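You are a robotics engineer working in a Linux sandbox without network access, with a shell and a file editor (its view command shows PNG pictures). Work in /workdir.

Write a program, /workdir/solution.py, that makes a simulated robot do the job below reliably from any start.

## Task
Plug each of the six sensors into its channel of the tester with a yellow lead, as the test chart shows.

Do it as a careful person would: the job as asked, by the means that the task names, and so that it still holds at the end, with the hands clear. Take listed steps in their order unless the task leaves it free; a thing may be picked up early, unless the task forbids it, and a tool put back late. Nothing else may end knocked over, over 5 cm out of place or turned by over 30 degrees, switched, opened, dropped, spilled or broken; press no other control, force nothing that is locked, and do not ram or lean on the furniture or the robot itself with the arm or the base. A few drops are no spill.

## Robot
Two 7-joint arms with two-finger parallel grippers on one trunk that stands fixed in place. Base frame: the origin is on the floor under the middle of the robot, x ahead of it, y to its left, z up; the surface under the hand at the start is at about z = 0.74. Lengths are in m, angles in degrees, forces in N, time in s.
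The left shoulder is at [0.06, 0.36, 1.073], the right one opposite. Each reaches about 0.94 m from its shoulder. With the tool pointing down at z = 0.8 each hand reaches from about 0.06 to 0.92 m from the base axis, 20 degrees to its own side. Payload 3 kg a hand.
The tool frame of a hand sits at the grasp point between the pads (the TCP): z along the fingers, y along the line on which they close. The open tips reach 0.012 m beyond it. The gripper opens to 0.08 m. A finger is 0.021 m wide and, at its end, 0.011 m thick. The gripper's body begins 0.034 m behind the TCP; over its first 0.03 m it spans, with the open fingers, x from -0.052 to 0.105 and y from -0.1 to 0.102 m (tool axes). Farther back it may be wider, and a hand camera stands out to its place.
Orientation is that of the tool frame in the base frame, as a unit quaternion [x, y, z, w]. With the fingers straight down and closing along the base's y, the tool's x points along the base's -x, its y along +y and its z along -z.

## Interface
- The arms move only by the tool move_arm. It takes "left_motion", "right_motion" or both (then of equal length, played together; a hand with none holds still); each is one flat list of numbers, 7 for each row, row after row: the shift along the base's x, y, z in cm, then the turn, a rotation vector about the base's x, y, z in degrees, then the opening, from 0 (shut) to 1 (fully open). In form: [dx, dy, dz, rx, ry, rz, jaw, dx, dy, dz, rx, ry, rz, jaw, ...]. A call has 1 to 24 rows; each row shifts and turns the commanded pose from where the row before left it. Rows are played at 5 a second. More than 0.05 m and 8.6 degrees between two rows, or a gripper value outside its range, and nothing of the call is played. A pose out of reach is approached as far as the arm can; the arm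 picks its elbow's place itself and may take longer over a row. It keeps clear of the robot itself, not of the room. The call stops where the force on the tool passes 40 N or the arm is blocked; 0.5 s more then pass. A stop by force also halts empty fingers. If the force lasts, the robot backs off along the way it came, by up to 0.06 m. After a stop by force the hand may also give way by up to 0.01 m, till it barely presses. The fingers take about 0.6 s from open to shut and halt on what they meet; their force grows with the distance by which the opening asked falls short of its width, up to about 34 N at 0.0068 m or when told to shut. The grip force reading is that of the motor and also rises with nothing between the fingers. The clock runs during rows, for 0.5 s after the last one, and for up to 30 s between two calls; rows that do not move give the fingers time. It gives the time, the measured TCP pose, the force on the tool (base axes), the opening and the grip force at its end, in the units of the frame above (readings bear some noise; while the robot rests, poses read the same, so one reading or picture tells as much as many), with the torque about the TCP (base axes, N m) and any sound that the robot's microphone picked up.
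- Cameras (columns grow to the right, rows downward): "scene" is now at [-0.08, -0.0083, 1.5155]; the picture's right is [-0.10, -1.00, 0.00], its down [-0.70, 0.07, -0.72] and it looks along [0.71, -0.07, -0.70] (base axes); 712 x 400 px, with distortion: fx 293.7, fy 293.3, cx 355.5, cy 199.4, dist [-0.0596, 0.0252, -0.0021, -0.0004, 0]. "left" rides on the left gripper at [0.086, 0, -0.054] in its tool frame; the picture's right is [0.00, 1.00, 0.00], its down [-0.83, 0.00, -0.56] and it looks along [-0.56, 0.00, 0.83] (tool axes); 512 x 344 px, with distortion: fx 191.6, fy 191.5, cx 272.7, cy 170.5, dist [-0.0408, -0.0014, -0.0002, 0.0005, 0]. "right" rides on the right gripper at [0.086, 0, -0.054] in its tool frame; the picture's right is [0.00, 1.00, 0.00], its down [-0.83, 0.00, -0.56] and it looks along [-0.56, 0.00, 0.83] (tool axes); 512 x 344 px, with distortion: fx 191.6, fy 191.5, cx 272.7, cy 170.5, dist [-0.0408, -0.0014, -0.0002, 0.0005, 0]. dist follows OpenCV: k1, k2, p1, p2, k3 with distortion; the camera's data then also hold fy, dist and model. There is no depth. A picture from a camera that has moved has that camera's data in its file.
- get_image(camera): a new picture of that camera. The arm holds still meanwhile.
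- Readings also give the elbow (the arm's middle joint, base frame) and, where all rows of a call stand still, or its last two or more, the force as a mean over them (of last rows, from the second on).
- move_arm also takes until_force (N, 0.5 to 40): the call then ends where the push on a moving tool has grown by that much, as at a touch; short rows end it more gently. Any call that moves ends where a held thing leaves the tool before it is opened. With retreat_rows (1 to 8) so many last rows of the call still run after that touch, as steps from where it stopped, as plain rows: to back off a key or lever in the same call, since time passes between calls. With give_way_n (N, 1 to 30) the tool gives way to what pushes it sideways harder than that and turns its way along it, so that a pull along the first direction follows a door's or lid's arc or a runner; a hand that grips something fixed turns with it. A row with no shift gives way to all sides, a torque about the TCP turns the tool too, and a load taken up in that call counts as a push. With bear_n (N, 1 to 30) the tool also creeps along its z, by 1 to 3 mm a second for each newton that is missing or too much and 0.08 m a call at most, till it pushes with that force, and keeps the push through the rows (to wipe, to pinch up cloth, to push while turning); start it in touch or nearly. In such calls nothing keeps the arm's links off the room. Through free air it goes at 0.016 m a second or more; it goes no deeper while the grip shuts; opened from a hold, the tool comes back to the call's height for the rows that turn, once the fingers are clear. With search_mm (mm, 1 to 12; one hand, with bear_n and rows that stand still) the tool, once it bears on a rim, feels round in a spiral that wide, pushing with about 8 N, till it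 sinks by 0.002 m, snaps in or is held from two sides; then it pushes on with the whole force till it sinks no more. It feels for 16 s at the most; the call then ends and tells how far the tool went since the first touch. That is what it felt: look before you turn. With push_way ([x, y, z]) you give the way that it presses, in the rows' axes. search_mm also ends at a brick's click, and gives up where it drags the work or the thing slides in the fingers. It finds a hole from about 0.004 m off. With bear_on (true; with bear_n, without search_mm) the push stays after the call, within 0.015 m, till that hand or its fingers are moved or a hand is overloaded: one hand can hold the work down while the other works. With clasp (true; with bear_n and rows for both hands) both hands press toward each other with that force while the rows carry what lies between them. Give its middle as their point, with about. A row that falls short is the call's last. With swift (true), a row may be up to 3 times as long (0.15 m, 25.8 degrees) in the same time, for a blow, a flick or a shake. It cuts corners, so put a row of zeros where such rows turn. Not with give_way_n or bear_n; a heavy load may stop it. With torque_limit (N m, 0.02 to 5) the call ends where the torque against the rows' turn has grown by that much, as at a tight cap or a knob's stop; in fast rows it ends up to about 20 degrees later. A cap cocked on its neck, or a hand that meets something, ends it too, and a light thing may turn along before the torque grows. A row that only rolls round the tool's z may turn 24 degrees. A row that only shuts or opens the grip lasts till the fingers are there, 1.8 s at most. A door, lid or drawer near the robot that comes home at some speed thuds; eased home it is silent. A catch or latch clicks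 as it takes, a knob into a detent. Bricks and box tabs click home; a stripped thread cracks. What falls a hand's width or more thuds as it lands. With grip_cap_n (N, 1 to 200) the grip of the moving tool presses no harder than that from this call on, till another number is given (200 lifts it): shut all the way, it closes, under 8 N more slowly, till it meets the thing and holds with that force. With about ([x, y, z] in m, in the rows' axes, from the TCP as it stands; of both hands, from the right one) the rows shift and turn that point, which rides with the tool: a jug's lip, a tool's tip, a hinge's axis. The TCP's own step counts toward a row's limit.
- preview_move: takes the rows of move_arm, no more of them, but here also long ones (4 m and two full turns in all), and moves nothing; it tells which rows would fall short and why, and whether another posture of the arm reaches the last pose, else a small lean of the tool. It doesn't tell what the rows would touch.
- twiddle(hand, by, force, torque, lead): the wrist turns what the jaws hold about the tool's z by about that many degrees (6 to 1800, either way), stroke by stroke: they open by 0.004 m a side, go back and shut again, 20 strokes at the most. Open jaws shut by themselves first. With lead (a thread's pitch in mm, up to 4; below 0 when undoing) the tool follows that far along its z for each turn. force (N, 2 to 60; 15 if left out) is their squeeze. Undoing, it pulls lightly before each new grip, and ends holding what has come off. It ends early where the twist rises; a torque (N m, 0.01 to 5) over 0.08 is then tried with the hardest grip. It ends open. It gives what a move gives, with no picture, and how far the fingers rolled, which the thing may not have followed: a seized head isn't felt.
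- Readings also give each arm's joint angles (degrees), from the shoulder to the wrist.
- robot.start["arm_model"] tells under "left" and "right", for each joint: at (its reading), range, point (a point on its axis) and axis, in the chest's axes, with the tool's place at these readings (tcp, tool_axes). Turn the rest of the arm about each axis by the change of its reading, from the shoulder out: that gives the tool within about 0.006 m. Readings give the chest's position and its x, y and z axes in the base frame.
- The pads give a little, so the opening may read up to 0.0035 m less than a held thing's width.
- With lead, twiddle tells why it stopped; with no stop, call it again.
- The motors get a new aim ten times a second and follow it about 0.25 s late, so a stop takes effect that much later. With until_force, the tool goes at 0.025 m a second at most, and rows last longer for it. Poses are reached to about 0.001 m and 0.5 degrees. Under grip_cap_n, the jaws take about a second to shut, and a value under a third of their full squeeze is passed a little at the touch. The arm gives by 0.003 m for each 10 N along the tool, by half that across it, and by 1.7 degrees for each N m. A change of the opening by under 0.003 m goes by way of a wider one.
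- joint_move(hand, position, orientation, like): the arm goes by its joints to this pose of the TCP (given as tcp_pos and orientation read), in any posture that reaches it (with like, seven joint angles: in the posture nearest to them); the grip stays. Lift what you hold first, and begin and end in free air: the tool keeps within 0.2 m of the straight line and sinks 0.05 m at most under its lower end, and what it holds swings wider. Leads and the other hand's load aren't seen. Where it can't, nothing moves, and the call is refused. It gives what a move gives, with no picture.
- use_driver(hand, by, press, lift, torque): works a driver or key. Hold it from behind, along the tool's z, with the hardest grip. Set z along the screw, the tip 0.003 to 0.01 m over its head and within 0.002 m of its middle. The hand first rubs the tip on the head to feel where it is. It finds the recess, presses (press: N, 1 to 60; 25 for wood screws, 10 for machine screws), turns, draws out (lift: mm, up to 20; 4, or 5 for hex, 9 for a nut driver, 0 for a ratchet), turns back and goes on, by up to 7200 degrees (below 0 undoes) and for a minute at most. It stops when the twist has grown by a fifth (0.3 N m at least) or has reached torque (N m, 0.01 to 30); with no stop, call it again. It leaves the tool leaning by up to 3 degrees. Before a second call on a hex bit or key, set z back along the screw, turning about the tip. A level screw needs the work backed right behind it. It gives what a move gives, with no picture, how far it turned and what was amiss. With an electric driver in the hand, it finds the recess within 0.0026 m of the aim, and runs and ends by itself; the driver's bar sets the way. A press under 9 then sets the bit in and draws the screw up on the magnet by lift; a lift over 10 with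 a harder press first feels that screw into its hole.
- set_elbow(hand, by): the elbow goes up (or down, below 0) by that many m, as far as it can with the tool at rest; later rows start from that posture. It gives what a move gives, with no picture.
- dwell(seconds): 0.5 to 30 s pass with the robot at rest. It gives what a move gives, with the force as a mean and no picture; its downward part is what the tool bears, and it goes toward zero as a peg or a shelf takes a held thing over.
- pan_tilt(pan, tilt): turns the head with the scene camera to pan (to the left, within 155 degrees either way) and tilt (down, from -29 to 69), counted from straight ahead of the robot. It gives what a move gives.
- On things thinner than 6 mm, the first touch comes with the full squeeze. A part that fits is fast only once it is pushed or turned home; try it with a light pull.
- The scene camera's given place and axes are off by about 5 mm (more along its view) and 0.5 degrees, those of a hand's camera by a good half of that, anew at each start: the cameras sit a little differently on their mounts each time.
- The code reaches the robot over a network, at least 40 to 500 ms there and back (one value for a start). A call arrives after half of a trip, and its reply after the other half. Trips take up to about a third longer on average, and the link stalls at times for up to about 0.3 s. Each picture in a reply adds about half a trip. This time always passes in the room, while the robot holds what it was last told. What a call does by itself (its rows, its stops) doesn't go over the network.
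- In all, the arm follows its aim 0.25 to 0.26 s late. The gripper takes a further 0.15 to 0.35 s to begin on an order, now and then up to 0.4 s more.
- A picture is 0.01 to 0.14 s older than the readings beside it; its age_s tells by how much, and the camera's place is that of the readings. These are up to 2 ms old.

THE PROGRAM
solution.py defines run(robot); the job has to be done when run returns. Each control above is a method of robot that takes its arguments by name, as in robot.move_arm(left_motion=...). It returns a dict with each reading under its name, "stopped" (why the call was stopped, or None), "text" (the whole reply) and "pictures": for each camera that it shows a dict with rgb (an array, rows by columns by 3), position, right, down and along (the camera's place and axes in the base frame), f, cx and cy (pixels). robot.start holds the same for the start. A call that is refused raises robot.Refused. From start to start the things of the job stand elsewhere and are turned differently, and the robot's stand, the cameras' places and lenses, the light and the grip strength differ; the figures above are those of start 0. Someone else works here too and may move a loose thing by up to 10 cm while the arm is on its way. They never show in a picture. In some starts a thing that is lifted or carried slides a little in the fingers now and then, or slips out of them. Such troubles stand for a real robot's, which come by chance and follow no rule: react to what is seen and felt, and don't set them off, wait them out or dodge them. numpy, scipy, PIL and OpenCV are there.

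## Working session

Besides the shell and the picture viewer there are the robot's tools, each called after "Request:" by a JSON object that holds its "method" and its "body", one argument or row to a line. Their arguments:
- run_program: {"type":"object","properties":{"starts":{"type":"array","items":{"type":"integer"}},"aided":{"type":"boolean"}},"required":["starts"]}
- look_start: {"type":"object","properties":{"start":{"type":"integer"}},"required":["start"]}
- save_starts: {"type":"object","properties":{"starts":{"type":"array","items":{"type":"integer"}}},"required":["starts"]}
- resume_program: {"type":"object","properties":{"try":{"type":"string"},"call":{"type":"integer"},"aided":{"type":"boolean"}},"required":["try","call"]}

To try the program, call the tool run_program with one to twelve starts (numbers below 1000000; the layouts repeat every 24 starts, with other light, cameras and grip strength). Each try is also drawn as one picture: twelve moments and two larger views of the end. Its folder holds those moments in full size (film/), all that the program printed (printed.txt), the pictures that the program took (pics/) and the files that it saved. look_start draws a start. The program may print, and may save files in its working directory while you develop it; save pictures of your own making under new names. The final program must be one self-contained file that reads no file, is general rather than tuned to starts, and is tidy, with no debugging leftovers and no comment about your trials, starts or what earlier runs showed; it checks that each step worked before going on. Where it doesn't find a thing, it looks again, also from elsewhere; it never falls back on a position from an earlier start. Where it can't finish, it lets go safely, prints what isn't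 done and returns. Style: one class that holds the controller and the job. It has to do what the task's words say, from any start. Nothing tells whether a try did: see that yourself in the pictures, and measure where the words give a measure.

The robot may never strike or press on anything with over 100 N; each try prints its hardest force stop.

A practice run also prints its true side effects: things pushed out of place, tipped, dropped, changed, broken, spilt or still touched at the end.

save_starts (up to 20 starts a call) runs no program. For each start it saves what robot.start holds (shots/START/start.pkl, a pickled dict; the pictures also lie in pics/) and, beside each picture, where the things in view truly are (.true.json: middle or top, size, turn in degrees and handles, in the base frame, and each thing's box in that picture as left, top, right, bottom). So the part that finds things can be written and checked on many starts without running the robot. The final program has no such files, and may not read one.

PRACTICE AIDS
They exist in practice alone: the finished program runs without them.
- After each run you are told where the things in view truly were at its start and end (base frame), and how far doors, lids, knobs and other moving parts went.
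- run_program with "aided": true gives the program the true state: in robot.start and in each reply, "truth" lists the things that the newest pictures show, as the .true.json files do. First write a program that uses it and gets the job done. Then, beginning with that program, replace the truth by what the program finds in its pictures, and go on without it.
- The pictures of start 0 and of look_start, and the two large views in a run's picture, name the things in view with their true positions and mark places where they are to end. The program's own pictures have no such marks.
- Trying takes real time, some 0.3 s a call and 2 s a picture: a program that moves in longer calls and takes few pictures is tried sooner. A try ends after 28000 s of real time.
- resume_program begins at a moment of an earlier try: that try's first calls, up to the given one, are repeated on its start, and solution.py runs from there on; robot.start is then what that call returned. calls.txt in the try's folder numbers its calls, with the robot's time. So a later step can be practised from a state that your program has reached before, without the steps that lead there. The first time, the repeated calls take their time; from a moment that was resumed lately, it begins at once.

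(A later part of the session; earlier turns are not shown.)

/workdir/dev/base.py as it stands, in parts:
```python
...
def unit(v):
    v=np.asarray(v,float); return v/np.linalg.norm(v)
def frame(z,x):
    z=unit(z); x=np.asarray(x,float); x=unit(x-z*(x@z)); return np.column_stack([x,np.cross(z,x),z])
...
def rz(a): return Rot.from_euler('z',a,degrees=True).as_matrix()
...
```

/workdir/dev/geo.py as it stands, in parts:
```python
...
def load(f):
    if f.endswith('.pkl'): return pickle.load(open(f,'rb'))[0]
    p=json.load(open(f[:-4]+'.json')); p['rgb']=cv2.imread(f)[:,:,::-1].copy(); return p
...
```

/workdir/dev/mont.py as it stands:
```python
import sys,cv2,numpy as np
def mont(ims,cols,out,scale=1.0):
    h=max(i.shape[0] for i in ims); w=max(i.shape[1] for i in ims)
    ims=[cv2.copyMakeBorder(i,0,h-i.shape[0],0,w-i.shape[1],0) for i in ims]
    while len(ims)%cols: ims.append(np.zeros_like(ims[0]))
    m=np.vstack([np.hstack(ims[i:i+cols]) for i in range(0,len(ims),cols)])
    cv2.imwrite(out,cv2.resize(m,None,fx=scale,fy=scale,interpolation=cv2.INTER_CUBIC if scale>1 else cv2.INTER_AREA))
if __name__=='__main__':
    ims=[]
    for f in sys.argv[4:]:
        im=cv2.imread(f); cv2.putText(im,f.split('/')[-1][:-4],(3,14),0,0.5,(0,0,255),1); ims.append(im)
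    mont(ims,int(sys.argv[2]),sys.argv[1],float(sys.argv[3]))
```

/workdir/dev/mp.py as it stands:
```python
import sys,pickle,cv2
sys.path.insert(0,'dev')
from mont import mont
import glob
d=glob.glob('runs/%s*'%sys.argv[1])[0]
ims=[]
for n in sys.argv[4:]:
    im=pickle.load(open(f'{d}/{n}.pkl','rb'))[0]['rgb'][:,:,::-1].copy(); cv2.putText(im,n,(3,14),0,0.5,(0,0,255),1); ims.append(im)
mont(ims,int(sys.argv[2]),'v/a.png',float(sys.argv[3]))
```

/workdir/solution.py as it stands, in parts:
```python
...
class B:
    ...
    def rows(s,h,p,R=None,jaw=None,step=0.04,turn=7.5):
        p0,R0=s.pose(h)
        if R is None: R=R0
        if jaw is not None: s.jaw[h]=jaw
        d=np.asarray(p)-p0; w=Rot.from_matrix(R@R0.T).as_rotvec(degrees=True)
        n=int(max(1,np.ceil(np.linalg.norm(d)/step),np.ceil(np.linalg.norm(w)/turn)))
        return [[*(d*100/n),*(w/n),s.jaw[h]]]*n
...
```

View /workdir/v/a.png

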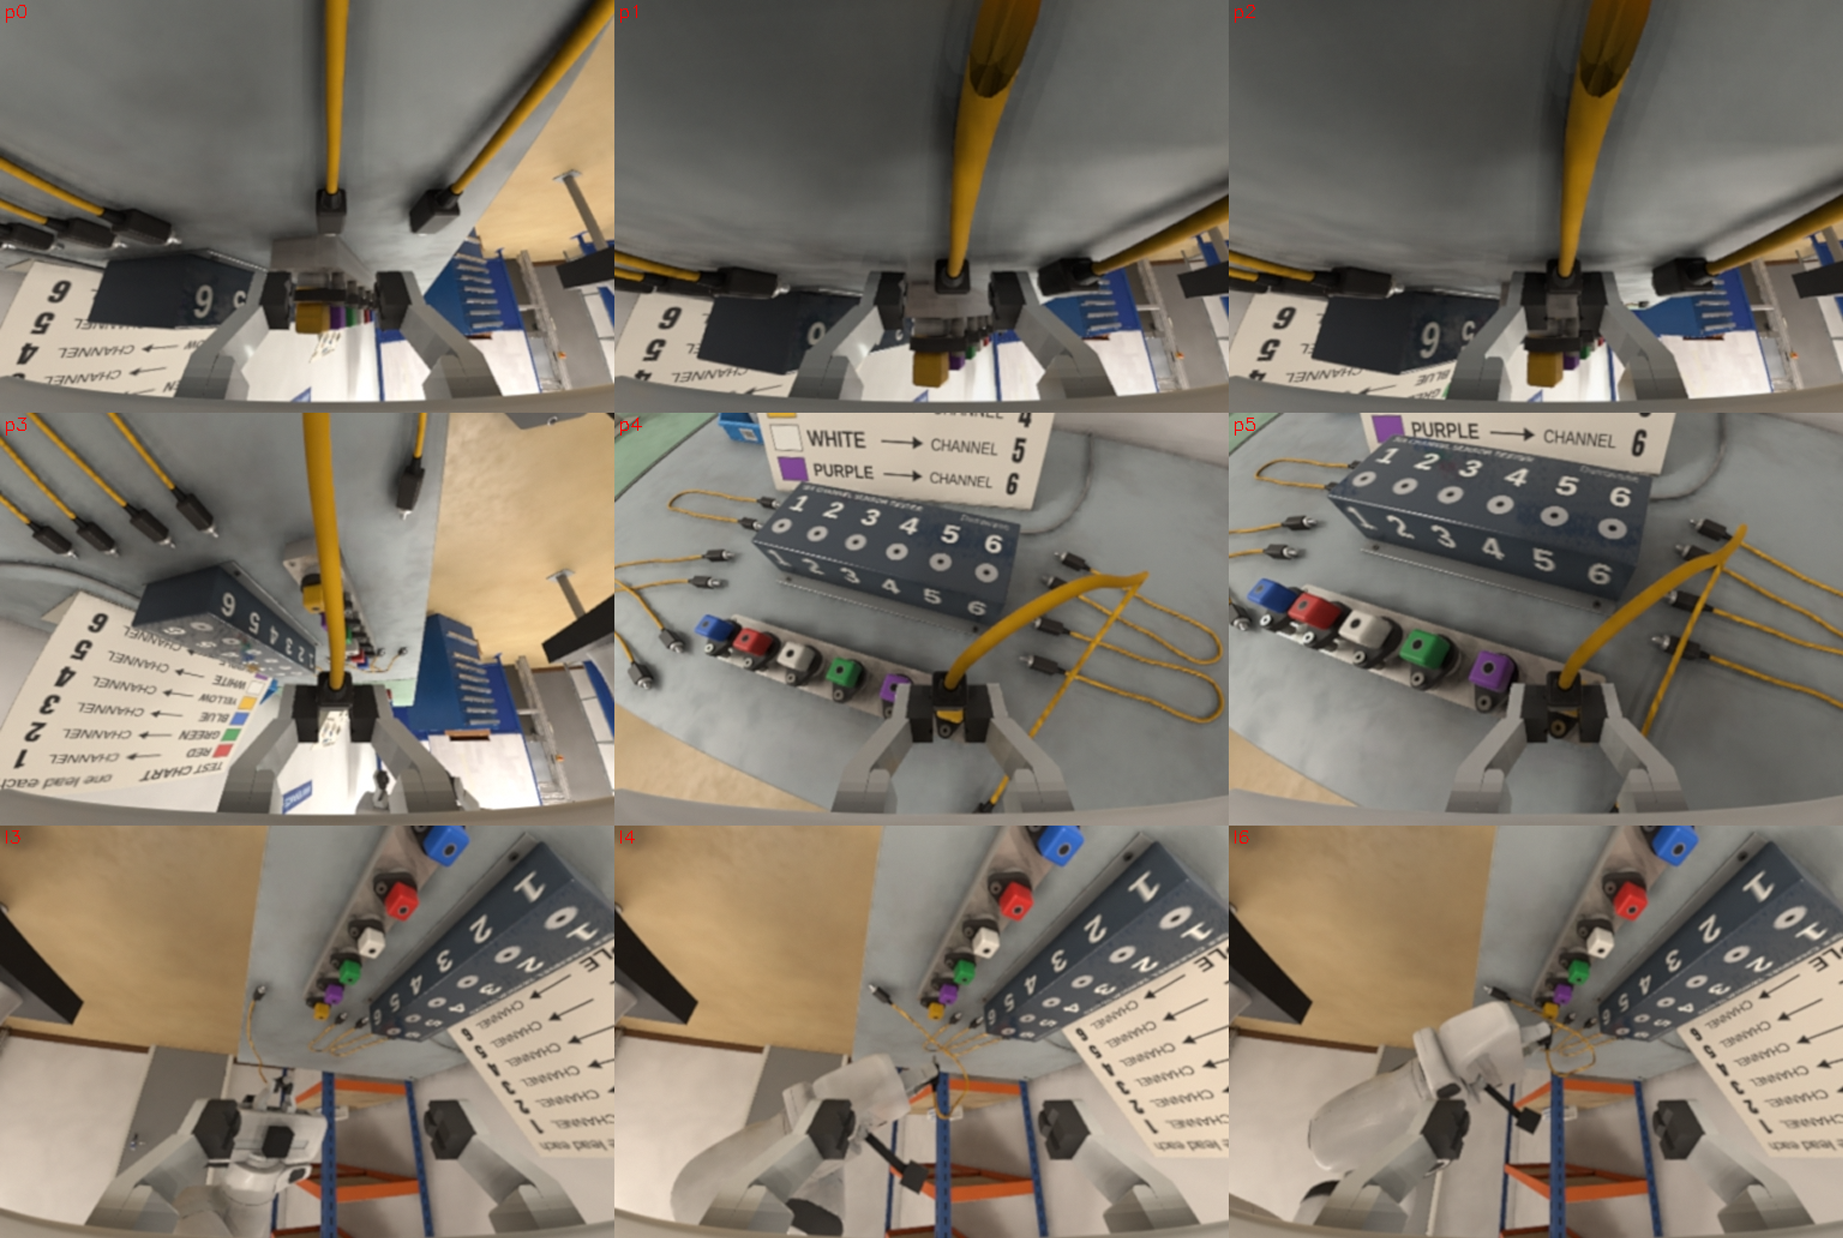

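```bash
cd /workdir; cat > dev/kin.py <<'EOF'
class Arm:
    def __init__(s,model,chest):
        s.at=np.array(model['at'],float); s.lo,s.hi=np.array(model['range'],float).T
        s.pt=np.array(model['point'],float)+chest; s.ax=np.array([unit(a) for a in model['axis']])
        s.tcp=np.array(model['tcp'],float)+chest; s.R0=np.array(model['tool_axes'],float).T
        s.K=np.array([[[0,-a[2],a[1]],[a[2],0,-a[0]],[-a[1],a[0],0]] for a in s.ax]); s.K2=s.K@s.K
    def fk(s,q):
        d=np.radians(q-s.at); E=np.eye(3)+np.sin(d)[:,None,None]*s.K+(1-np.cos(d))[:,None,None]*s.K2
        R=np.eye(3); t=np.zeros(3); P=np.empty((7,3)); A=np.empty((7,3))
        for i in range(7):
            P[i]=R@s.pt[i]+t; A[i]=R@s.ax[i]; R=R@E[i]; t=P[i]-R@s.pt[i]
        return R@s.tcp+t,R@s.R0,P,A
    def ik(s,p,R,q,iters=60,centre=0.0):
        q=np.array(q,float)
        for k in range(iters):
            T,Q,P,A=s.fk(q)
            e=np.r_[p-T,0.3*cv2.Rodrigues(R@Q.T)[0].ravel()]
            if np.linalg.norm(e)<3e-4 and (not centre or k>iters*0.7): return q,True
            J=np.vstack([np.cross(A,T-P).T,0.3*A.T])
            Ji=J.T@np.linalg.inv(J@J.T+1e-4*np.eye(6)); dq=np.degrees(Ji@e)
            if centre and k<iters*0.7:
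                g=np.exp(-(q-s.lo)/15)-np.exp(-(s.hi-q)/15)
                n=np.linalg.svd(J)[2][-1]; dq+=n*np.clip(centre*n@g,-4,4)
            dq*=min(1,20/np.abs(dq).max())
            q=np.clip(q+dq,s.lo+2,s.hi-2)
        return q,False
    def margin(s,q): return min((q-s.lo).min(),(s.hi-q).min())
EOF
cat > dev/k1.py <<'EOF'
exec(open('dev/base.py').read()); exec(open('dev/kin.py').read())
d=pickle.load(open('shots/0/start.pkl','rb'))
A=Arm(d['arm_model']['right'],np.array(d['chest position']))
print(A.fk(np.array([-52.0, 67.0, 65.1, 127.2, -164.0, 43.4, -72.4]))[0])
Z=np.array([0,0,1.]); rng=np.random.default_rng(0)
def sols(p,R):
    out={}
    for k in range(25):
        q0=np.array([10,30,0,100,rng.uniform(-150,150),rng.uniform(-20,90),rng.uniform(-200,110)])
        q,ok=A.ik(p,R,q0,centre=40)
        if ok:
            el=A.fk(q)[2][3]
            if el[2]<1.1: continue
            key=(int(np.round(q[4]/100)),int(np.round(q[6]/200)))
            if key not in out or A.margin(q)>A.margin(out[key]): out[key]=q
    return out.values()
for name,S in (('S6',[0.646,-0.15]),('S3',[0.646,0.0]),('C4',[0.78,-0.05]),('C6',[0.78,-0.15])):
    for opt,al in (('U',60),('D',45)):
        for hd in (-20,0,20,60,90):
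            if name[0]=='C' and hd<60: continue
            h=rz(hd)@[1,0,0]; a=np.radians(al)
            R=frame(-Z*np.cos(a)+h*np.sin(a),Z if opt=='U' else -Z)
            print(name,opt,hd,' | '.join(f'{np.round(q).astype(int).tolist()} m{A.margin(q):.0f}' for q in sols(np.r_[S,0.826],R)))
EOF
python3 dev/k1.py
```

```text
[ 0.6358 -0.1517  0.8343]
S6 U -20 [87, 71, -52, 123, 53, -14, -145] m19 | [51, 36, -27, 119, -110, 32, -24] m54 | [85, 77, -57, 99, 156, -12, 111] m8 | [90, 73, -60, 128, 16, -14, -109] m19 | [91, 75, -66, 129, -10, -14, -84] m19
S6 U 0 [15, 31, 7, 122, -145, 37, -21] m19
S6 U 20 
S6 U 60 [-20, 39, 36, 118, 107, 28, 22] m56 | [-47, 75, 51, 107, -113, -12, -156] m21
S6 U 90 [6, 38, 1, 109, 78, 61, 37] m61
S6 D -20 [85, 65, -53, 118, 78, 2, 2] m34 | [79, 56, -48, 125, 40, -7, 32] m26 | [76, 65, -65, 99, -129, -19, -160] m14 | [-44, 76, 74, 123, -132, 80, 110] m9
S6 D 0 [62, 46, -40, 131, 0, -26, 41] m7 | [86, 64, -57, 114, 131, 13, -67] m33 | [-47, 68, 69, 125, -136, 57, 100] m19 | [48, 38, -31, 109, -145, 4, -186] m19
S6 D 20 [78, 52, -54, 118, 139, 26, -102] m25 | [-49, 66, 64, 121, -138, 35, 86] m26
S6 D 60 [-46, 65, 53, 118, -76, 2, -5] m34 | [12, 31, 6, 118, 98, 26, -134] m56 | [-39, 54, 57, 127, 20, -7, -86] m26
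S6 D 90 [21, 35, -11, 111, 73, 53, -134] m63 | [-18, 40, 33, 113, 46, 35, -123] m59 | [-44, 60, 58, 116, -6, 25, -89] m39
S3 U -20 [39, 41, 1, 104, -96, 49, -41] m58 | [94, 72, -62, 111, -16, 9, -78] m27
S3 U 0 [40, 39, -5, 107, -121, 34, -31] m43 | [92, 76, -62, 117, -4, -19, -98] m14 | [91, 74, -59, 117, 6, -19, -108] m14
S3 U 20 [3, 43, 30, 109, -153, 34, -38] m11
S3 U 60 [-29, 79, 67, 117, 18, -23, 84] m10 | [8, 42, 23, 106, 124, 25, 21] m40 | [-9, 60, 31, 110, -50, -30, -189] m3
S3 U 90 [19, 43, 3, 101, 86, 52, 43] m56
S3 D -20 [84, 59, -52, 110, -4, 11, 80] m39
S3 D 0 [-23, 70, 67, 110, -128, 63, 104] m15 | [86, 65, -48, 105, 82, 1, -13] m34 | [78, 56, -41, 114, 33, -9, 25] m24 | [76, 66, -59, 85, -130, -19, -167] m14
S3 D 20 [57, 47, -26, 118, -4, -23, 29] m10 | [46, 44, -18, 94, -151, 0, -192] m13 | [83, 60, -49, 102, 128, 12, -78] m36 | [-25, 65, 61, 109, -131, 41, 93] m26
S3 D 60 [40, 39, -8, 105, 107, 23, -124] m56 | [-11, 53, 40, 116, -19, -12, -34] m21 | [-22, 65, 48, 103, -94, 2, 28] m34
S3 D 90 [25, 41, 1, 101, 73, 41, -123] m58 | [-10, 50, 42, 105, 34, 22, -105] m49 | [-16, 54, 48, 107, 21, 20, -96] m45
C4 U 60 [20, 52, 0, 85, 104, 35, 50] m47
C4 U 90 [13, 61, 1, 69, 73, 61, 58] m38
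C4 D 60 [10, 53, 16, 85, 62, 18, -100] m46 | [0, 56, 29, 87, 45, 12, -91] m43 | [22, 52, 0, 83, 77, 26, -104] m47
C4 D 90 [-4, 63, 31, 73, 26, 43, -99] m36 | [10, 59, 9, 71, 50, 50, -108] m40 | [13, 58, 4, 70, 54, 52, -110] m41
C6 U 60 [6, 48, 6, 92, 97, 39, 47] m51
C6 U 90 [5, 58, 1, 74, 69, 67, 54] m41 | [-13, 61, 27, 76, 46, 55, 60] m38
C6 D 60 [13, 47, 1, 91, 78, 31, -112] m52 | [-18, 55, 39, 96, 34, 13, -92] m44
C6 D 90 [7, 54, 1, 77, 55, 57, -117] m45 | [-1, 55, 13, 78, 45, 52, -114] m44
```

```bash
cd /workdir; cat > dev/base.py <<'EOF'
import numpy as np, cv2, time, pickle
from scipy.spatial.transform import Rotation as Rot
np.set_printoptions(precision=4, suppress=True, linewidth=160)
Z=np.array([0,0,1.])
def unit(v):
    v=np.asarray(v,float); return v/np.linalg.norm(v)
def frame(z,x):
    z=unit(z); x=np.asarray(x,float); x=unit(x-z*(x@z)); return np.column_stack([x,np.cross(z,x),z])
DOWN=frame([0,0,-1],[-1,0,0])
def rz(a): return Rot.from_euler('z',a,degrees=True).as_matrix()
def ry(a): return Rot.from_euler('y',a,degrees=True).as_matrix()
def rx(a): return Rot.from_euler('x',a,degrees=True).as_matrix()
def ori(psi,tilt): return rz(psi-180)@DOWN@ry(tilt)
CAMP=np.array([0.086,0,-0.054]); CAMR=np.column_stack([[0,1,0],[-0.8268,0,-0.5625],[-0.5625,0,0.8268]])
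def look(pos,target,down):
    a=unit(np.asarray(target,float)-pos); d=np.asarray(down,float); d=unit(d-a*(a@d))
    R=np.column_stack([np.cross(d,a),d,a])@CAMR.T
    return np.asarray(pos)-R@CAMP,R
class B:
    def __init__(s,robot):
        s.r=robot; s.last=robot.start; s.jaw={h:(0 if robot.start[h+'_finger_force']>3 else min(1,robot.start[h+'_gripper_width']/0.08)) for h in('left','right')}
        s.cmd={h:s.pose(h) for h in s.jaw}
    def pose(s,h):
        return np.array(s.last[h+'_tcp_pos']),Rot.from_quat(s.last[h+'_orientation']).as_matrix()
    def path(s,h,keys,jaw=None,step=0.04,turn=7.5,quiet=False,**k):
        p0,R0=s.cmd[h]; rows=[]
        if jaw is not None: s.jaw[h]=jaw
        for p,R in keys:
            if R is None: R=R0
            p=np.asarray(p,float); d=p-p0; w=Rot.from_matrix(R@R0.T).as_rotvec(degrees=True)
            n=int(max(1,np.ceil(np.linalg.norm(d)/step),np.ceil(np.linalg.norm(w)/turn)))
            rows+=[[*(d*100/n),*(w/n),s.jaw[h]]]*n; p0,R0=p,R
        s.play(h,rows,**k)
        q,Q=s.pose(h); s.cmd[h]=(p,R)
        if s.last['stopped'] or np.linalg.norm(q-p)>0.006 or k: s.cmd[h]=(q,Q)
        if not quiet: print(h[0],'t',s.last['time'],'at',q,'err',np.round((q-p)*1000,1),'rot',np.round(Rot.from_matrix(Q@R.T).as_rotvec(degrees=True),1),'F',s.last[h+'_force'],'w',s.last[h+'_gripper_width'],'J',np.round(s.last[h+'_joint angles']).astype(int))
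        return s.last
    def go(s,h,p,R=None,*a,**k): return s.path(h,[(p,R)],*a,**k)
    def play(s,h,rows,**k):
        for i in range(0,len(rows),24):
            s.last=s.r.move_arm(**{h+'_motion':[float(x) for r in rows[i:i+24] for x in r]},**k)
            ex=[l for l in s.last['text'].split('\n') if not l.startswith(('left_','right_','time','chest','head','left joints','right joints'))]
            if ex: print('  >>',ex)
            if s.last['stopped']: break
        return s.last
    def grip(s,h,jaw,**k):
        s.jaw[h]=jaw; s.play(h,[[0]*6+[jaw]]*2,**k)
        print('grip',s.last[h+'_gripper_width'],s.last[h+'_finger_force'],s.last[h+'_force'])
    def pic(s,c,name):
        r=s.r.get_image(camera=c); p=r['pictures'][c]
        pickle.dump((p,{k:v for k,v in s.last.items() if k!='pictures'}),open(name+'.pkl','wb'))
        return p
def sweep(p0,p1,a0,a1,n=12):
    return [(np.array(p0)+(np.array(p1)-p0)*s,ori(*(np.array(a0)+(np.array(a1)-a0)*s))) for s in np.linspace(0,1,n+1)[1:]]
EOF
cat > dev/e4.py <<'EOF'
def run(robot):
    b=B(robot); h='right'
    c=np.array([0.721,-0.233,0.7465]); psi=-91.5; p=-rz(psi)@[1,0,0]
    R=ori(psi,-30)
    T=c+Z*0.0105-p*0.003
    pl,Rl=look(np.array([0.62,0.2,1.05]),[0.66,-0.25,1.0],[0,0,1.])
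    b.go('left',[0.5,0.3,1.1],rz(-90)@DOWN)
    b.go('left',pl,Rl)
    b.go(h,T+Z*0.15,R,jaw=0.45)
    b.go(h,T+Z*0.03,R)
    b.go(h,T,R,step=0.01)
    b.grip(h,0)
    b.go(h,T+Z*0.2,R); b.pic('left','a')
    P=np.array([0.68,-0.25,1.2])
    b.go(h,P,R); b.pic('left','b'); b.pic('scene','bs')
    for i in range(3): b.pic('left','b%d'%i)
    b.path(h,sweep(P,P,(psi,-30),(-180,0))); b.pic('left','c'); b.pic('scene','cs')
    b.path(h,sweep(P,P-Z*0.08,(-180,0),(-270,60))); b.pic('left','d'); b.pic('scene','ds'); b.pic(h,'dr')
    for i in range(3): robot.dwell(seconds=1); b.pic('left','d%d'%i)
EOF
cat dev/base.py dev/e4.py > solution.py; python3 -c "
exec(open('dev/base.py').read())
print(ori(-90,-30), ori(-270,60))"
```

```text
[[ 0.    -1.    -0.   ]
 [-0.866 -0.     0.5  ]
 [-0.5    0.    -0.866]] [[-0.     1.    -0.   ]
 [ 0.5    0.     0.866]
 [ 0.866  0.    -0.5  ]]
```

Request:
{"method": "run_program", "body": {
  "starts": [0]
}}

```text
start 0: the program ran to its end; ended at 38 s after 27 calls; force stops 0; side effects: tw lead a is still touched; picture: runs/007_start0/film.png
truly, at the start (base frame, m): test lead middle [0.631, 0.305, 0.745]; test plug middle [0.576, 0.197, 0.747], turned -12.0 degrees; test plug middle [0.623, 0.188, 0.747], turned 3.0 degrees; test lead middle [0.691, 0.323, 0.743]; test plug middle [0.705, 0.205, 0.747], turned 115.0 degrees; test plug middle [0.748, 0.218, 0.747], turned 81.0 degrees; test lead middle [0.838, 0.327, 0.743]; test plug middle [0.813, 0.21, 0.747], turned 96.0 degrees; test plug middle [0.861, 0.209, 0.747], turned 76.0 degrees; test lead middle [0.556, -0.323, 0.743]; test plug middle [0.569, -0.205, 0.747], turned -56.0 degrees; test plug middle [0.615, -0.22, 0.747], turned -95.0 degrees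; test lead middle [0.739, -0.351, 0.743]; test plug middle [0.721, -0.233, 0.747], turned -87.0 degrees; test plug middle [0.769, -0.235, 0.747], turned -106.0 degrees; test lead middle [0.818, -0.364, 0.743]
truly, at the end (base frame, m): test lead middle [0.631, 0.305, 0.745]; test plug middle [0.576, 0.197, 0.747], turned -12.0 degrees; test plug middle [0.623, 0.188, 0.747], turned 3.0 degrees; test lead middle [0.691, 0.323, 0.743]; test plug middle [0.705, 0.205, 0.747], turned 115.0 degrees; test plug middle [0.748, 0.218, 0.747], turned 81.0 degrees; test lead middle [0.838, 0.327, 0.743]; test plug middle [0.813, 0.21, 0.747], turned 96.0 degrees; test plug middle [0.861, 0.209, 0.747], turned 76.0 degrees; test lead middle [0.556, -0.323, 0.743]; test plug middle [0.569, -0.205, 0.747], turned -56.0 degrees; test plug middle [0.615, -0.22, 0.747], turned -95.0 degrees; test lead middle [0.681, -0.202, 0.999]; test plug middle [0.681, -0.239, 1.116], turned 90.0 degrees; test plug middle [0.665, -0.2, 0.791], turned -69.0 degrees; test lead middle [0.818, -0.364, 0.743]
l t 3.1 at [0.5001 0.3001 1.1008] err [0.1 0.1 0.8] rot [ 0.  -0.2 -0.4] F [0.2, 0.5, -0.3] w 0.0799 J [ 14 -19  -6 135  -2  64 -81]
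l t 5.3 at [0.6282 0.1031 1.0819] err [-0.4 -0.3  1.7] rot [ 0.1 -0.  -0.1] F [-0.5, -0.3, 0.6] w 0.0799 J [  22    7   -8  116   61   56 -107]
r t 8.8 at [ 0.7224 -0.2367  0.9061] err [ 1.5 -0.7 -0.9] rot [ 0.1 -0.3  0.3] F [-0.3, 0.2, -0.5] w 0.0359 J [  -6   33   13  100   31   49 -106]
r t 10.1 at [ 0.7226 -0.2353  0.7862] err [ 1.7  0.7 -0.8] rot [ 0.1 -0.3  0.3] F [0.0, -0.7, 0.2] w 0.0359 J [  -7   46   14   98   32   39 -112]
r t 11.6 at [ 0.7222 -0.2364  0.7567] err [ 1.3 -0.4 -0.3] rot [ 0.1 -0.2  0.2] F [-0.5, 0.8, 0.7] w 0.0359 J [  -6   50   13   96   34   38 -114]
grip 0.0126 33.7 [-1.2, -0.7, -0.5]
r t 15.2 at [ 0.7194 -0.2351  0.9572] err [-1.5  0.9  0.2] rot [-0.  -0.1  0.1] F [1.3, 0.1, -0.6] w 0.0126 J [  -7   28   13  100   30   53 -103]
r t 17.6 at [ 0.6782 -0.2487  1.199 ] err [-1.8  1.3 -1. ] rot [-0.  -0.1  0.1] F [-0.4, -1.1, -0.8] w 0.0126 J [-10  10  13  91  28  78 -92]
r t 24.7 at [ 0.6803 -0.2493  1.2003] err [0.3 0.7 0.3] rot [0.  0.  0.2] F [0.3, -1.1, 0.2] w 0.0126 J [ 2 13 10 82 -2 84 11]
r t 30.8 at [ 0.6808 -0.249   1.1196] err [ 0.8  1.  -0.4] rot [-0.2  0.2  0.1] F [-0.4, -1.3, 0.1] w 0.0126 J [-10  16   6 101  59  80  65]
```

```bash
cd /workdir; python3 dev/mp.py 007 3 1.0 a b b2 c d d2 bs ds dr
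```

```text
(no output)
```

View /workdir/v/a.png

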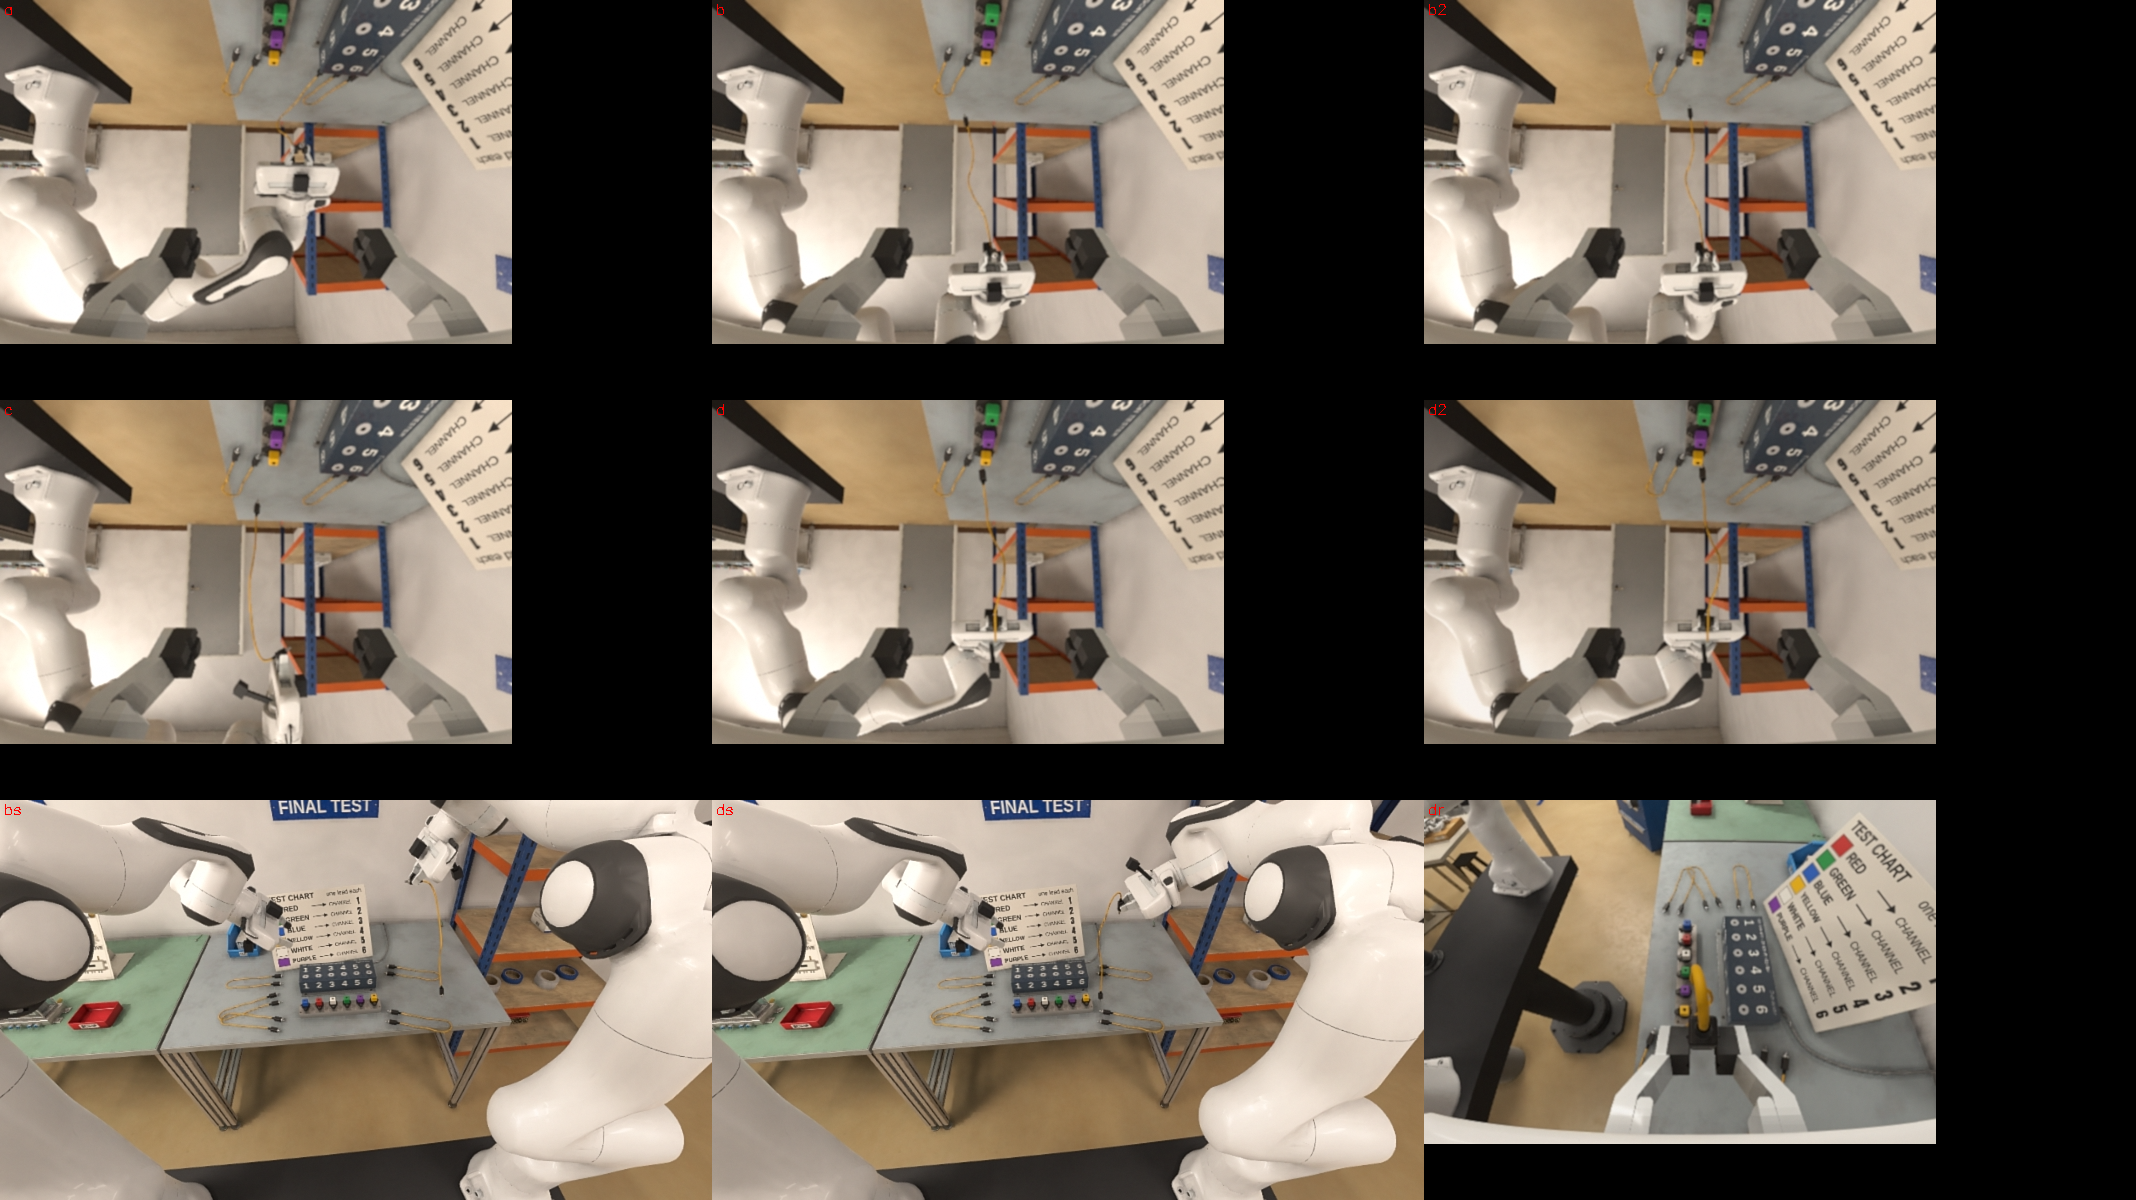

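```bash
cd /workdir; python3 -c "
import sys; sys.path.insert(0,'dev')
from geo import *
from mont import mont
ims=[]
for n in 'b b0 b1 b2 c d d0 d1 d2'.split():
    p,l=pickle.load(open(f'runs/007_start0/{n}.pkl','rb'))
    ims.append(p['rgb'][55:265,225:315,::-1][::-1,::-1].copy())
mont(ims,9,'v/a.png',2.2)
"; cat runs/007_start0/calls.txt | tr '\n' ';'
```

```text
1 3.1 s move_arm;2 5.3 s move_arm;3 8.8 s move_arm;4 10.1 s move_arm;5 11.6 s move_arm;6 13.3 s move_arm;7 15.2 s move_arm;8 15.4 s get_image;9 17.6 s move_arm;10 17.9 s get_image;11 18.2 s get_image;12 18.5 s get_image;13 18.8 s get_image;14 19.1 s get_image;15 24.7 s move_arm;16 24.9 s get_image;17 25.2 s get_image;18 30.8 s move_arm;19 31.1 s get_image;20 31.3 s get_image;21 31.6 s get_image;22 33.5 s dwell;23 33.7 s get_image;24 35.5 s dwell;25 35.7 s get_image;26 37.5 s dwell;27 37.7 s get_image;
```

View /workdir/v/a.png

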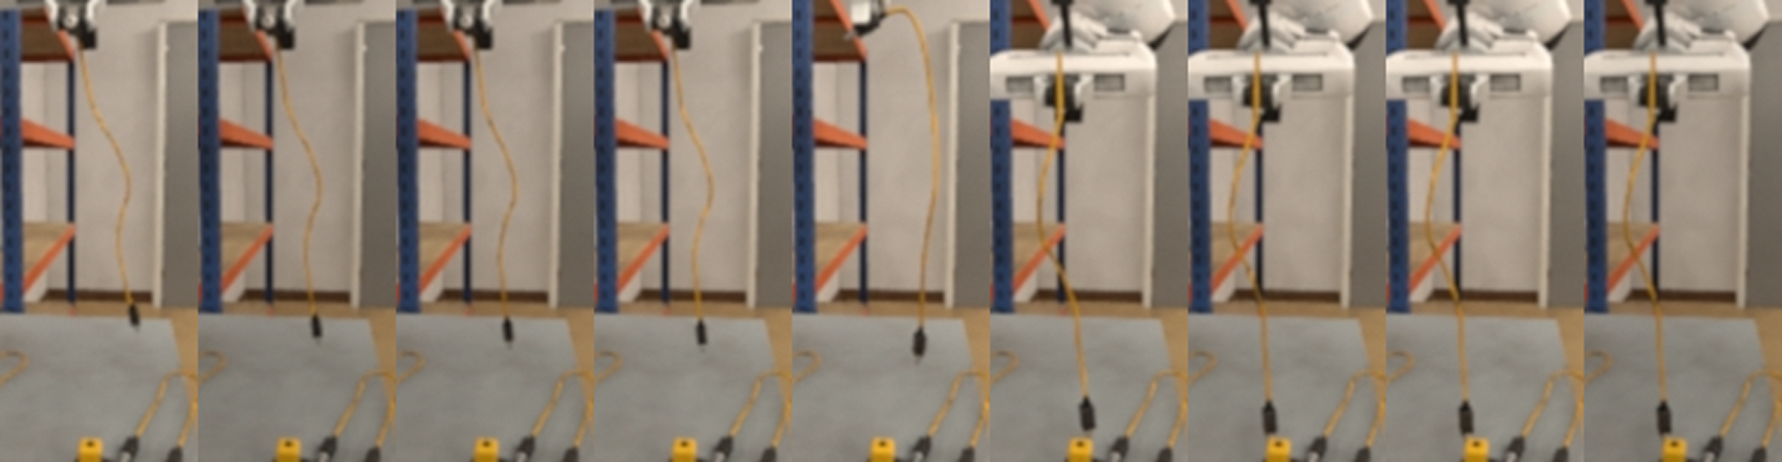

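```bash
cd /workdir; cat > dev/e5.py <<'EOF'
def run(robot):
    b=B(robot); h='right'
    R=ori(-270,60)
    S=np.array([0.7772,-0.052,0.8035]); Ti=S+[0,-0.010,0.0286]
    pl,Rl=look(np.array([0.68,0.05,0.90]),S+Z*0.02,[0,0,1.])
    b.go(h,[0.75,-0.2,1.15],R)
    b.go(h,[0.777,-0.06,1.1],R)
    b.go(h,Ti+Z*0.03,R)
    b.go('left',[0.6,0.2,1.0],rz(-50)@DOWN)
    b.go('left',pl,Rl)
    b.go(h,Ti+Z*0.006,R); b.pic('left','a'); b.pic(h,'ar')
    for off in ([0,0],[0.002,0],[-0.002,0],[0,0.002],[0,-0.002]):
        o=np.r_[off,0]; print('OFF',off)
        b.go(h,Ti+o+Z*0.004,R,quiet=True)
        b.go(h,Ti+o-Z*0.014,R,step=0.002,until_force=8)
        if off==[0,0]: b.pic('left','b')
        b.go(h,Ti+o-Z*0.016,R,step=0.002,until_force=15)
        if off==[0,0]: b.pic('left','c')
        for k in range(4):
            b.go(h,b.cmd[h][0]+Z*0.003,R)
        b.go(h,Ti+o+Z*0.008,R)
    b.pic('left','d')
EOF
cat dev/base.py dev/e5.py > solution.py
```

```text
(no output)
```

Request:
{"method": "resume_program", "body": {
  "try": "runs/007_start0",
  "call": 18
}}

```text
start 0: the program ran to its end; ended at 90 s after 51 calls; force stops 0; side effects: tw lead a is still touched; picture: runs/008_start0/film.png
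truly, at the start (base frame, m): test lead middle [0.631, 0.305, 0.745]; test plug middle [0.576, 0.197, 0.747], turned -12.0 degrees; test plug middle [0.623, 0.188, 0.747], turned 3.0 degrees; test lead middle [0.691, 0.323, 0.743]; test plug middle [0.705, 0.205, 0.747], turned 115.0 degrees; test plug middle [0.748, 0.218, 0.747], turned 81.0 degrees; test lead middle [0.838, 0.327, 0.743]; test plug middle [0.813, 0.21, 0.747], turned 96.0 degrees; test plug middle [0.861, 0.209, 0.747], turned 76.0 degrees; test lead middle [0.556, -0.323, 0.743]; test plug middle [0.569, -0.205, 0.747], turned -56.0 degrees; test plug middle [0.615, -0.22, 0.747], turned -95.0 degrees; test lead middle [0.739, -0.351, 0.743]; test plug middle [0.721, -0.233, 0.747], turned -87.0 degrees; test plug middle [0.769, -0.235, 0.747], turned -106.0 degrees; test lead middle [0.818, -0.364, 0.743]
truly, at the end (base frame, m): test lead middle [0.631, 0.305, 0.745]; test plug middle [0.576, 0.197, 0.747], turned -12.0 degrees; test plug middle [0.623, 0.188, 0.747], turned 3.0 degrees; test lead middle [0.691, 0.323, 0.743]; test plug middle [0.705, 0.205, 0.747], turned 115.0 degrees; test plug middle [0.748, 0.218, 0.747], turned 81.0 degrees; test lead middle [0.838, 0.327, 0.743]; test plug middle [0.813, 0.21, 0.747], turned 96.0 degrees; test plug middle [0.861, 0.209, 0.747], turned 76.0 degrees; test lead middle [0.556, -0.323, 0.743]; test plug middle [0.569, -0.205, 0.747], turned -56.0 degrees; test plug middle [0.615, -0.22, 0.747], turned -95.0 degrees; test lead middle [0.797, 0.062, 0.822]; test plug middle [0.772, -0.054, 0.834], turned 90.0 degrees; test plug middle [0.721, 0.056, 0.748], turned -11.0 degrees; test lead middle [0.818, -0.364, 0.743]
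r [-0.5 -0.5 -0.3] rot [-0.4  0.  -0.1] F [0.2, 0.7, -0.5] w 0.0126 J [ 4 58 14 74 62 56 60]
OFF [0, 0.002]
  >> ["stopped in row 7 (right hand): the force on the tool changed by as much as was asked; the commanded pose now lies on the row's line, as far along as the tool got"]
r t 73.7 at [ 0.777  -0.0602  0.8299] err [-0.2 -0.2 11.8] rot [-0.6  0.  -0.2] F [0.3, -1.0, 1.6] w 0.0126 J [ 4 60 14 72 61 55 60]
  >> ["stopped in row 6 (right hand): the force on the tool changed by as much as was asked; the commanded pose now lies on the row's line, as far along as the tool got"]
r t 75.7 at [ 0.7771 -0.061   0.8297] err [-0.1 -1.  13.6] rot [ 0.2 -0.4 -0. ] F [-0.5, -1.3, 2.0] w 0.0126 J [ 3 60 14 72 62 56 59]
r t 76.6 at [ 0.7761 -0.0607  0.831 ] err [-1.   0.3 -1.7] rot [-0.2  0.3  0.1] F [0.1, -0.6, -1.1] w 0.0126 J [ 4 60 14 72 61 56 60]
r t 77.4 at [ 0.7762 -0.061   0.8351] err [-0.9  0.  -0.6] rot [-0.3  0.2 -0.1] F [0.1, 0.6, -0.9] w 0.0126 J [ 4 59 14 72 61 56 60]
r t 78.3 at [ 0.7765 -0.0595  0.8379] err [-0.6  1.5 -0.8] rot [-0.3  0.2 -0.1] F [0.6, 0.1, -0.4] w 0.0126 J [ 4 59 14 73 61 56 60]
r t 79.2 at [ 0.7765 -0.0595  0.8399] err [-0.6  1.5 -1.8] rot [-0.3  0.2  0. ] F [-0.2, -0.9, -0.8] w 0.0126 J [ 4 59 14 73 61 56 60]
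r t 80.2 at [ 0.7767 -0.0582  0.8387] err [-0.5  1.8 -1.4] rot [-0.3  0.2 -0.1] F [0.2, 0.1, -0.3] w 0.0126 J [ 4 59 14 72 61 56 60]
OFF [0, -0.002]
  >> ["stopped in row 8 (right hand): the force on the tool changed by as much as was asked; the commanded pose now lies on the row's line, as far along as the tool got"]
r t 83.4 at [ 0.7798 -0.0637  0.8265] err [2.6 0.3 8.4] rot [-0.1 -0.3 -0.5] F [7.1, 1.6, -3.6] w 0.0126 J [ 3 61 14 72 62 55 59]
r t 85.3 at [ 0.7795 -0.0633  0.8247] err [2.3 0.7 8.6] rot [-0.  -0.4 -0.1] F [10.7, 1.5, 10.4] w 0.0126 J [ 3 61 14 71 61 56 59]
r t 86.2 at [ 0.7797 -0.0633  0.8247] err [ 0.2  0.  -3. ] rot [ 0.   0.2 -0.1] F [13.7, 2.7, 5.9] w 0.0126 J [ 3 61 14 71 61 56 60]
r t 87.2 at [ 0.7794 -0.0633  0.8247] err [-0.1  0.  -6. ] rot [-0.1 -0.  -0. ] F [15.8, 2.4, 1.7] w 0.0126 J [ 3 61 14 71 61 56 59]
r t 88.0 at [ 0.7792 -0.0633  0.8248] err [-0.2  0.  -2.9] rot [-0.1 -0.   0.1] F [18.9, 4.3, -5.6] w 0.0127 J [ 3 61 14 71 61 56 59]
r t 89.0 at [ 0.7791 -0.0637  0.8299] err [-0.3 -0.4 -0.8] rot [-0.1  0.1  0.2] F [13.4, 2.6, -1.5] w 0.0126 J [ 3 61 14 71 61 56 60]
r t 89.8 at [ 0.7725 -0.0638  0.8378] err [-4.7  0.2 -2.3] rot [-0.1  1.1  0.6] F [0.2, 0.6, -1.0] w 0.0126 J [ 3 59 14 73 61 57 60]
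```

```bash
cd /workdir; grep -v '>>' runs/008_start0/printed.txt | cut -c1-130 | head -32; python3 dev/mp.py 008 3 1.3 a b c ar d
```

```text
r t 31.6 at [ 0.7515 -0.2018  1.1511] err [ 1.5 -1.8  1.1] rot [-0.2  0.1  0. ] F [-0.1, 0.2, -0.4] w 0.0126 J [-6 27  8 81 58 80 
r t 33.0 at [ 0.7772 -0.0622  1.101 ] err [ 0.2 -2.2  1. ] rot [-0.1  0.  -0.1] F [-0.5, -0.5, -0.7] w 0.0126 J [ 4 37 11 74 58 67
r t 35.1 at [ 0.777  -0.0621  0.8609] err [-0.2 -0.1 -1.2] rot [-0.1  0.1  0.1] F [-0.7, -0.5, 0.5] w 0.0126 J [ 4 56 13 74 62 57 
l t 37.4 at [0.6016 0.2008 0.9992] err [ 1.6  0.8 -0.8] rot [-0.  -0.4  0.2] F [0.2, -0.5, 0.7] w 0.0799 J [ 29   7 -12 121   2  5
l t 39.8 at [ 0.7498 -0.0254  0.8885] err [-0.  -2.1 -2.9] rot [0.2 0.  0. ] F [-0.5, -1.7, -1.0] w 0.0799 J [ 30  46  -1  87  21 
r t 40.7 at [ 0.777  -0.0622  0.8389] err [-0.2 -0.2  0.8] rot [-0.1 -0.  -0. ] F [0.5, 0.1, 2.0] w 0.0126 J [ 4 59 13 73 62 56 60
OFF [0, 0]
r t 44.4 at [ 0.7773 -0.0617  0.8297] err [ 0.1  0.3 11.6] rot [-0.1  0.1  0.1] F [-0.2, -0.6, 1.2] w 0.0126 J [ 4 60 13 72 62 56 
r t 46.8 at [ 0.7773 -0.0622  0.8295] err [ 0.1 -0.2 13.4] rot [ 0.3 -0.3  0.1] F [0.3, -0.2, 1.3] w 0.0126 J [ 4 60 14 72 62 56 5
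r t 47.9 at [ 0.7769 -0.062   0.8314] err [-0.4  0.2 -1.1] rot [0.  0.2 0.1] F [0.1, 0.0, 1.5] w 0.0126 J [ 4 60 13 72 62 56 60]
r t 48.8 at [ 0.7768 -0.0622  0.835 ] err [-0.5  0.  -0.5] rot [-0.   0.3  0.1] F [-0.6, -0.1, -0.6] w 0.0126 J [ 4 60 14 72 62 56
r t 49.7 at [ 0.777  -0.0621  0.8383] err [-0.3  0.1 -0.2] rot [-0.   0.3  0.1] F [0.1, 0.2, 0.8] w 0.0126 J [ 4 59 14 72 62 56 60
r t 50.6 at [ 0.777  -0.0622  0.8411] err [-0.3  0.  -0.4] rot [-0.   0.3  0.1] F [-0.4, -0.2, -0.6] w 0.0126 J [ 4 59 14 73 62 56
r t 51.5 at [ 0.7771 -0.0621  0.8398] err [-0.1 -0.1 -0.3] rot [-0.   0.3  0.1] F [-0.4, 0.3, -0.2] w 0.0126 J [ 4 59 14 72 62 56 
OFF [0.002, 0]
r t 54.9 at [ 0.78   -0.0635  0.8259] err [ 0.8 -1.5  7.8] rot [-0.1  0.  -0.1] F [3.5, -0.3, 0.6] w 0.0126 J [ 4 61 13 71 62 56 6
r t 56.6 at [ 0.78   -0.0637  0.8244] err [ 0.8 -1.7  8.3] rot [-0.2 -0.2 -0.1] F [1.2, -4.8, 14.6] w 0.0126 J [ 4 61 14 71 62 56 
r t 57.5 at [ 0.78   -0.0637  0.8244] err [ 0.  0. -3.] rot [-0.2 -0.2 -0.1] F [1.3, -4.7, 10.2] w 0.0126 J [ 4 61 14 71 62 56 59]
r t 58.4 at [ 0.7799 -0.0637  0.8244] err [-0.1  0.  -6. ] rot [-0.3 -0.3 -0.2] F [4.6, -3.9, 3.3] w 0.0126 J [ 4 61 14 71 62 56 5
r t 59.3 at [ 0.7801 -0.0637  0.8245] err [ 0.2  0.  -2.9] rot [-0.1  0.3 -0.1] F [7.0, -3.8, 0.6] w 0.0126 J [ 4 61 14 71 61 56 6
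r t 60.2 at [ 0.78   -0.0638  0.8252] err [ 0.1 -0.1 -5.2] rot [-0.   0.3 -0.1] F [7.7, -3.9, -4.6] w 0.0126 J [ 4 61 14 71 61 56 
r t 61.3 at [ 0.7764 -0.0592  0.8372] err [-2.8  2.8 -2.9] rot [0.5 0.8 0.3] F [0.2, -0.1, 0.7] w 0.0126 J [ 4 60 14 72 62 57 60]
OFF [-0.002, 0]
r t 64.2 at [ 0.7732 -0.0591  0.8298] err [-2.   2.9 11.7] rot [0.4 0.7 0.2] F [0.9, -0.4, 1.3] w 0.0126 J [ 4 60 14 72 62 56 60]
r t 66.2 at [ 0.7734 -0.059   0.8296] err [-1.8  3.  13.5] rot [0.6 0.2 0.2] F [-1.1, -0.6, 3.1] w 0.0126 J [ 3 60 14 72 62 56 59]
r t 67.1 at [ 0.7731 -0.0589  0.8316] err [-0.3  0.1 -1. ] rot [-0.6  0.1 -0.1] F [0.2, 0.4, 0.6] w 0.0126 J [ 4 59 14 74 62 55 59
r t 68.0 at [ 0.7735 -0.0592  0.8347] err [ 0.1 -0.2 -0.9] rot [-0.4  0.  -0.1] F [0.0, 0.8, -0.8] w 0.0126 J [ 4 59 14 74 62 55 5
r t 68.9 at [ 0.773  -0.0594  0.8374] err [-0.4 -0.4 -1.2] rot [-0.6  0.  -0.2] F [0.1, 0.3, -0.7] w 0.0126 J [ 4 58 14 74 62 55 5
r t 69.8 at [ 0.7729 -0.0593  0.8409] err [-0.5 -0.3 -0.7] rot [-0.6  0.  -0.2] F [0.4, 0.5, -0.2] w 0.0126 J [ 4 58 14 74 62 55 6
r t 70.8 at [ 0.7747 -0.0625  0.8398] err [-0.5 -0.5 -0.3] rot [-0.4  0.  -0.1] F [0.2, 0.7, -0.5] w 0.0126 J [ 4 58 14 74 62 56 6
OFF [0, 0.002]
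r t 73.7 at [ 0.777  -0.0602  0.8299] err [-0.2 -0.2 11.8] rot [-0.6  0.  -0.2] F [0.3, -1.0, 1.6] w 0.0126 J [ 4 60 14 72 61 55 6
```

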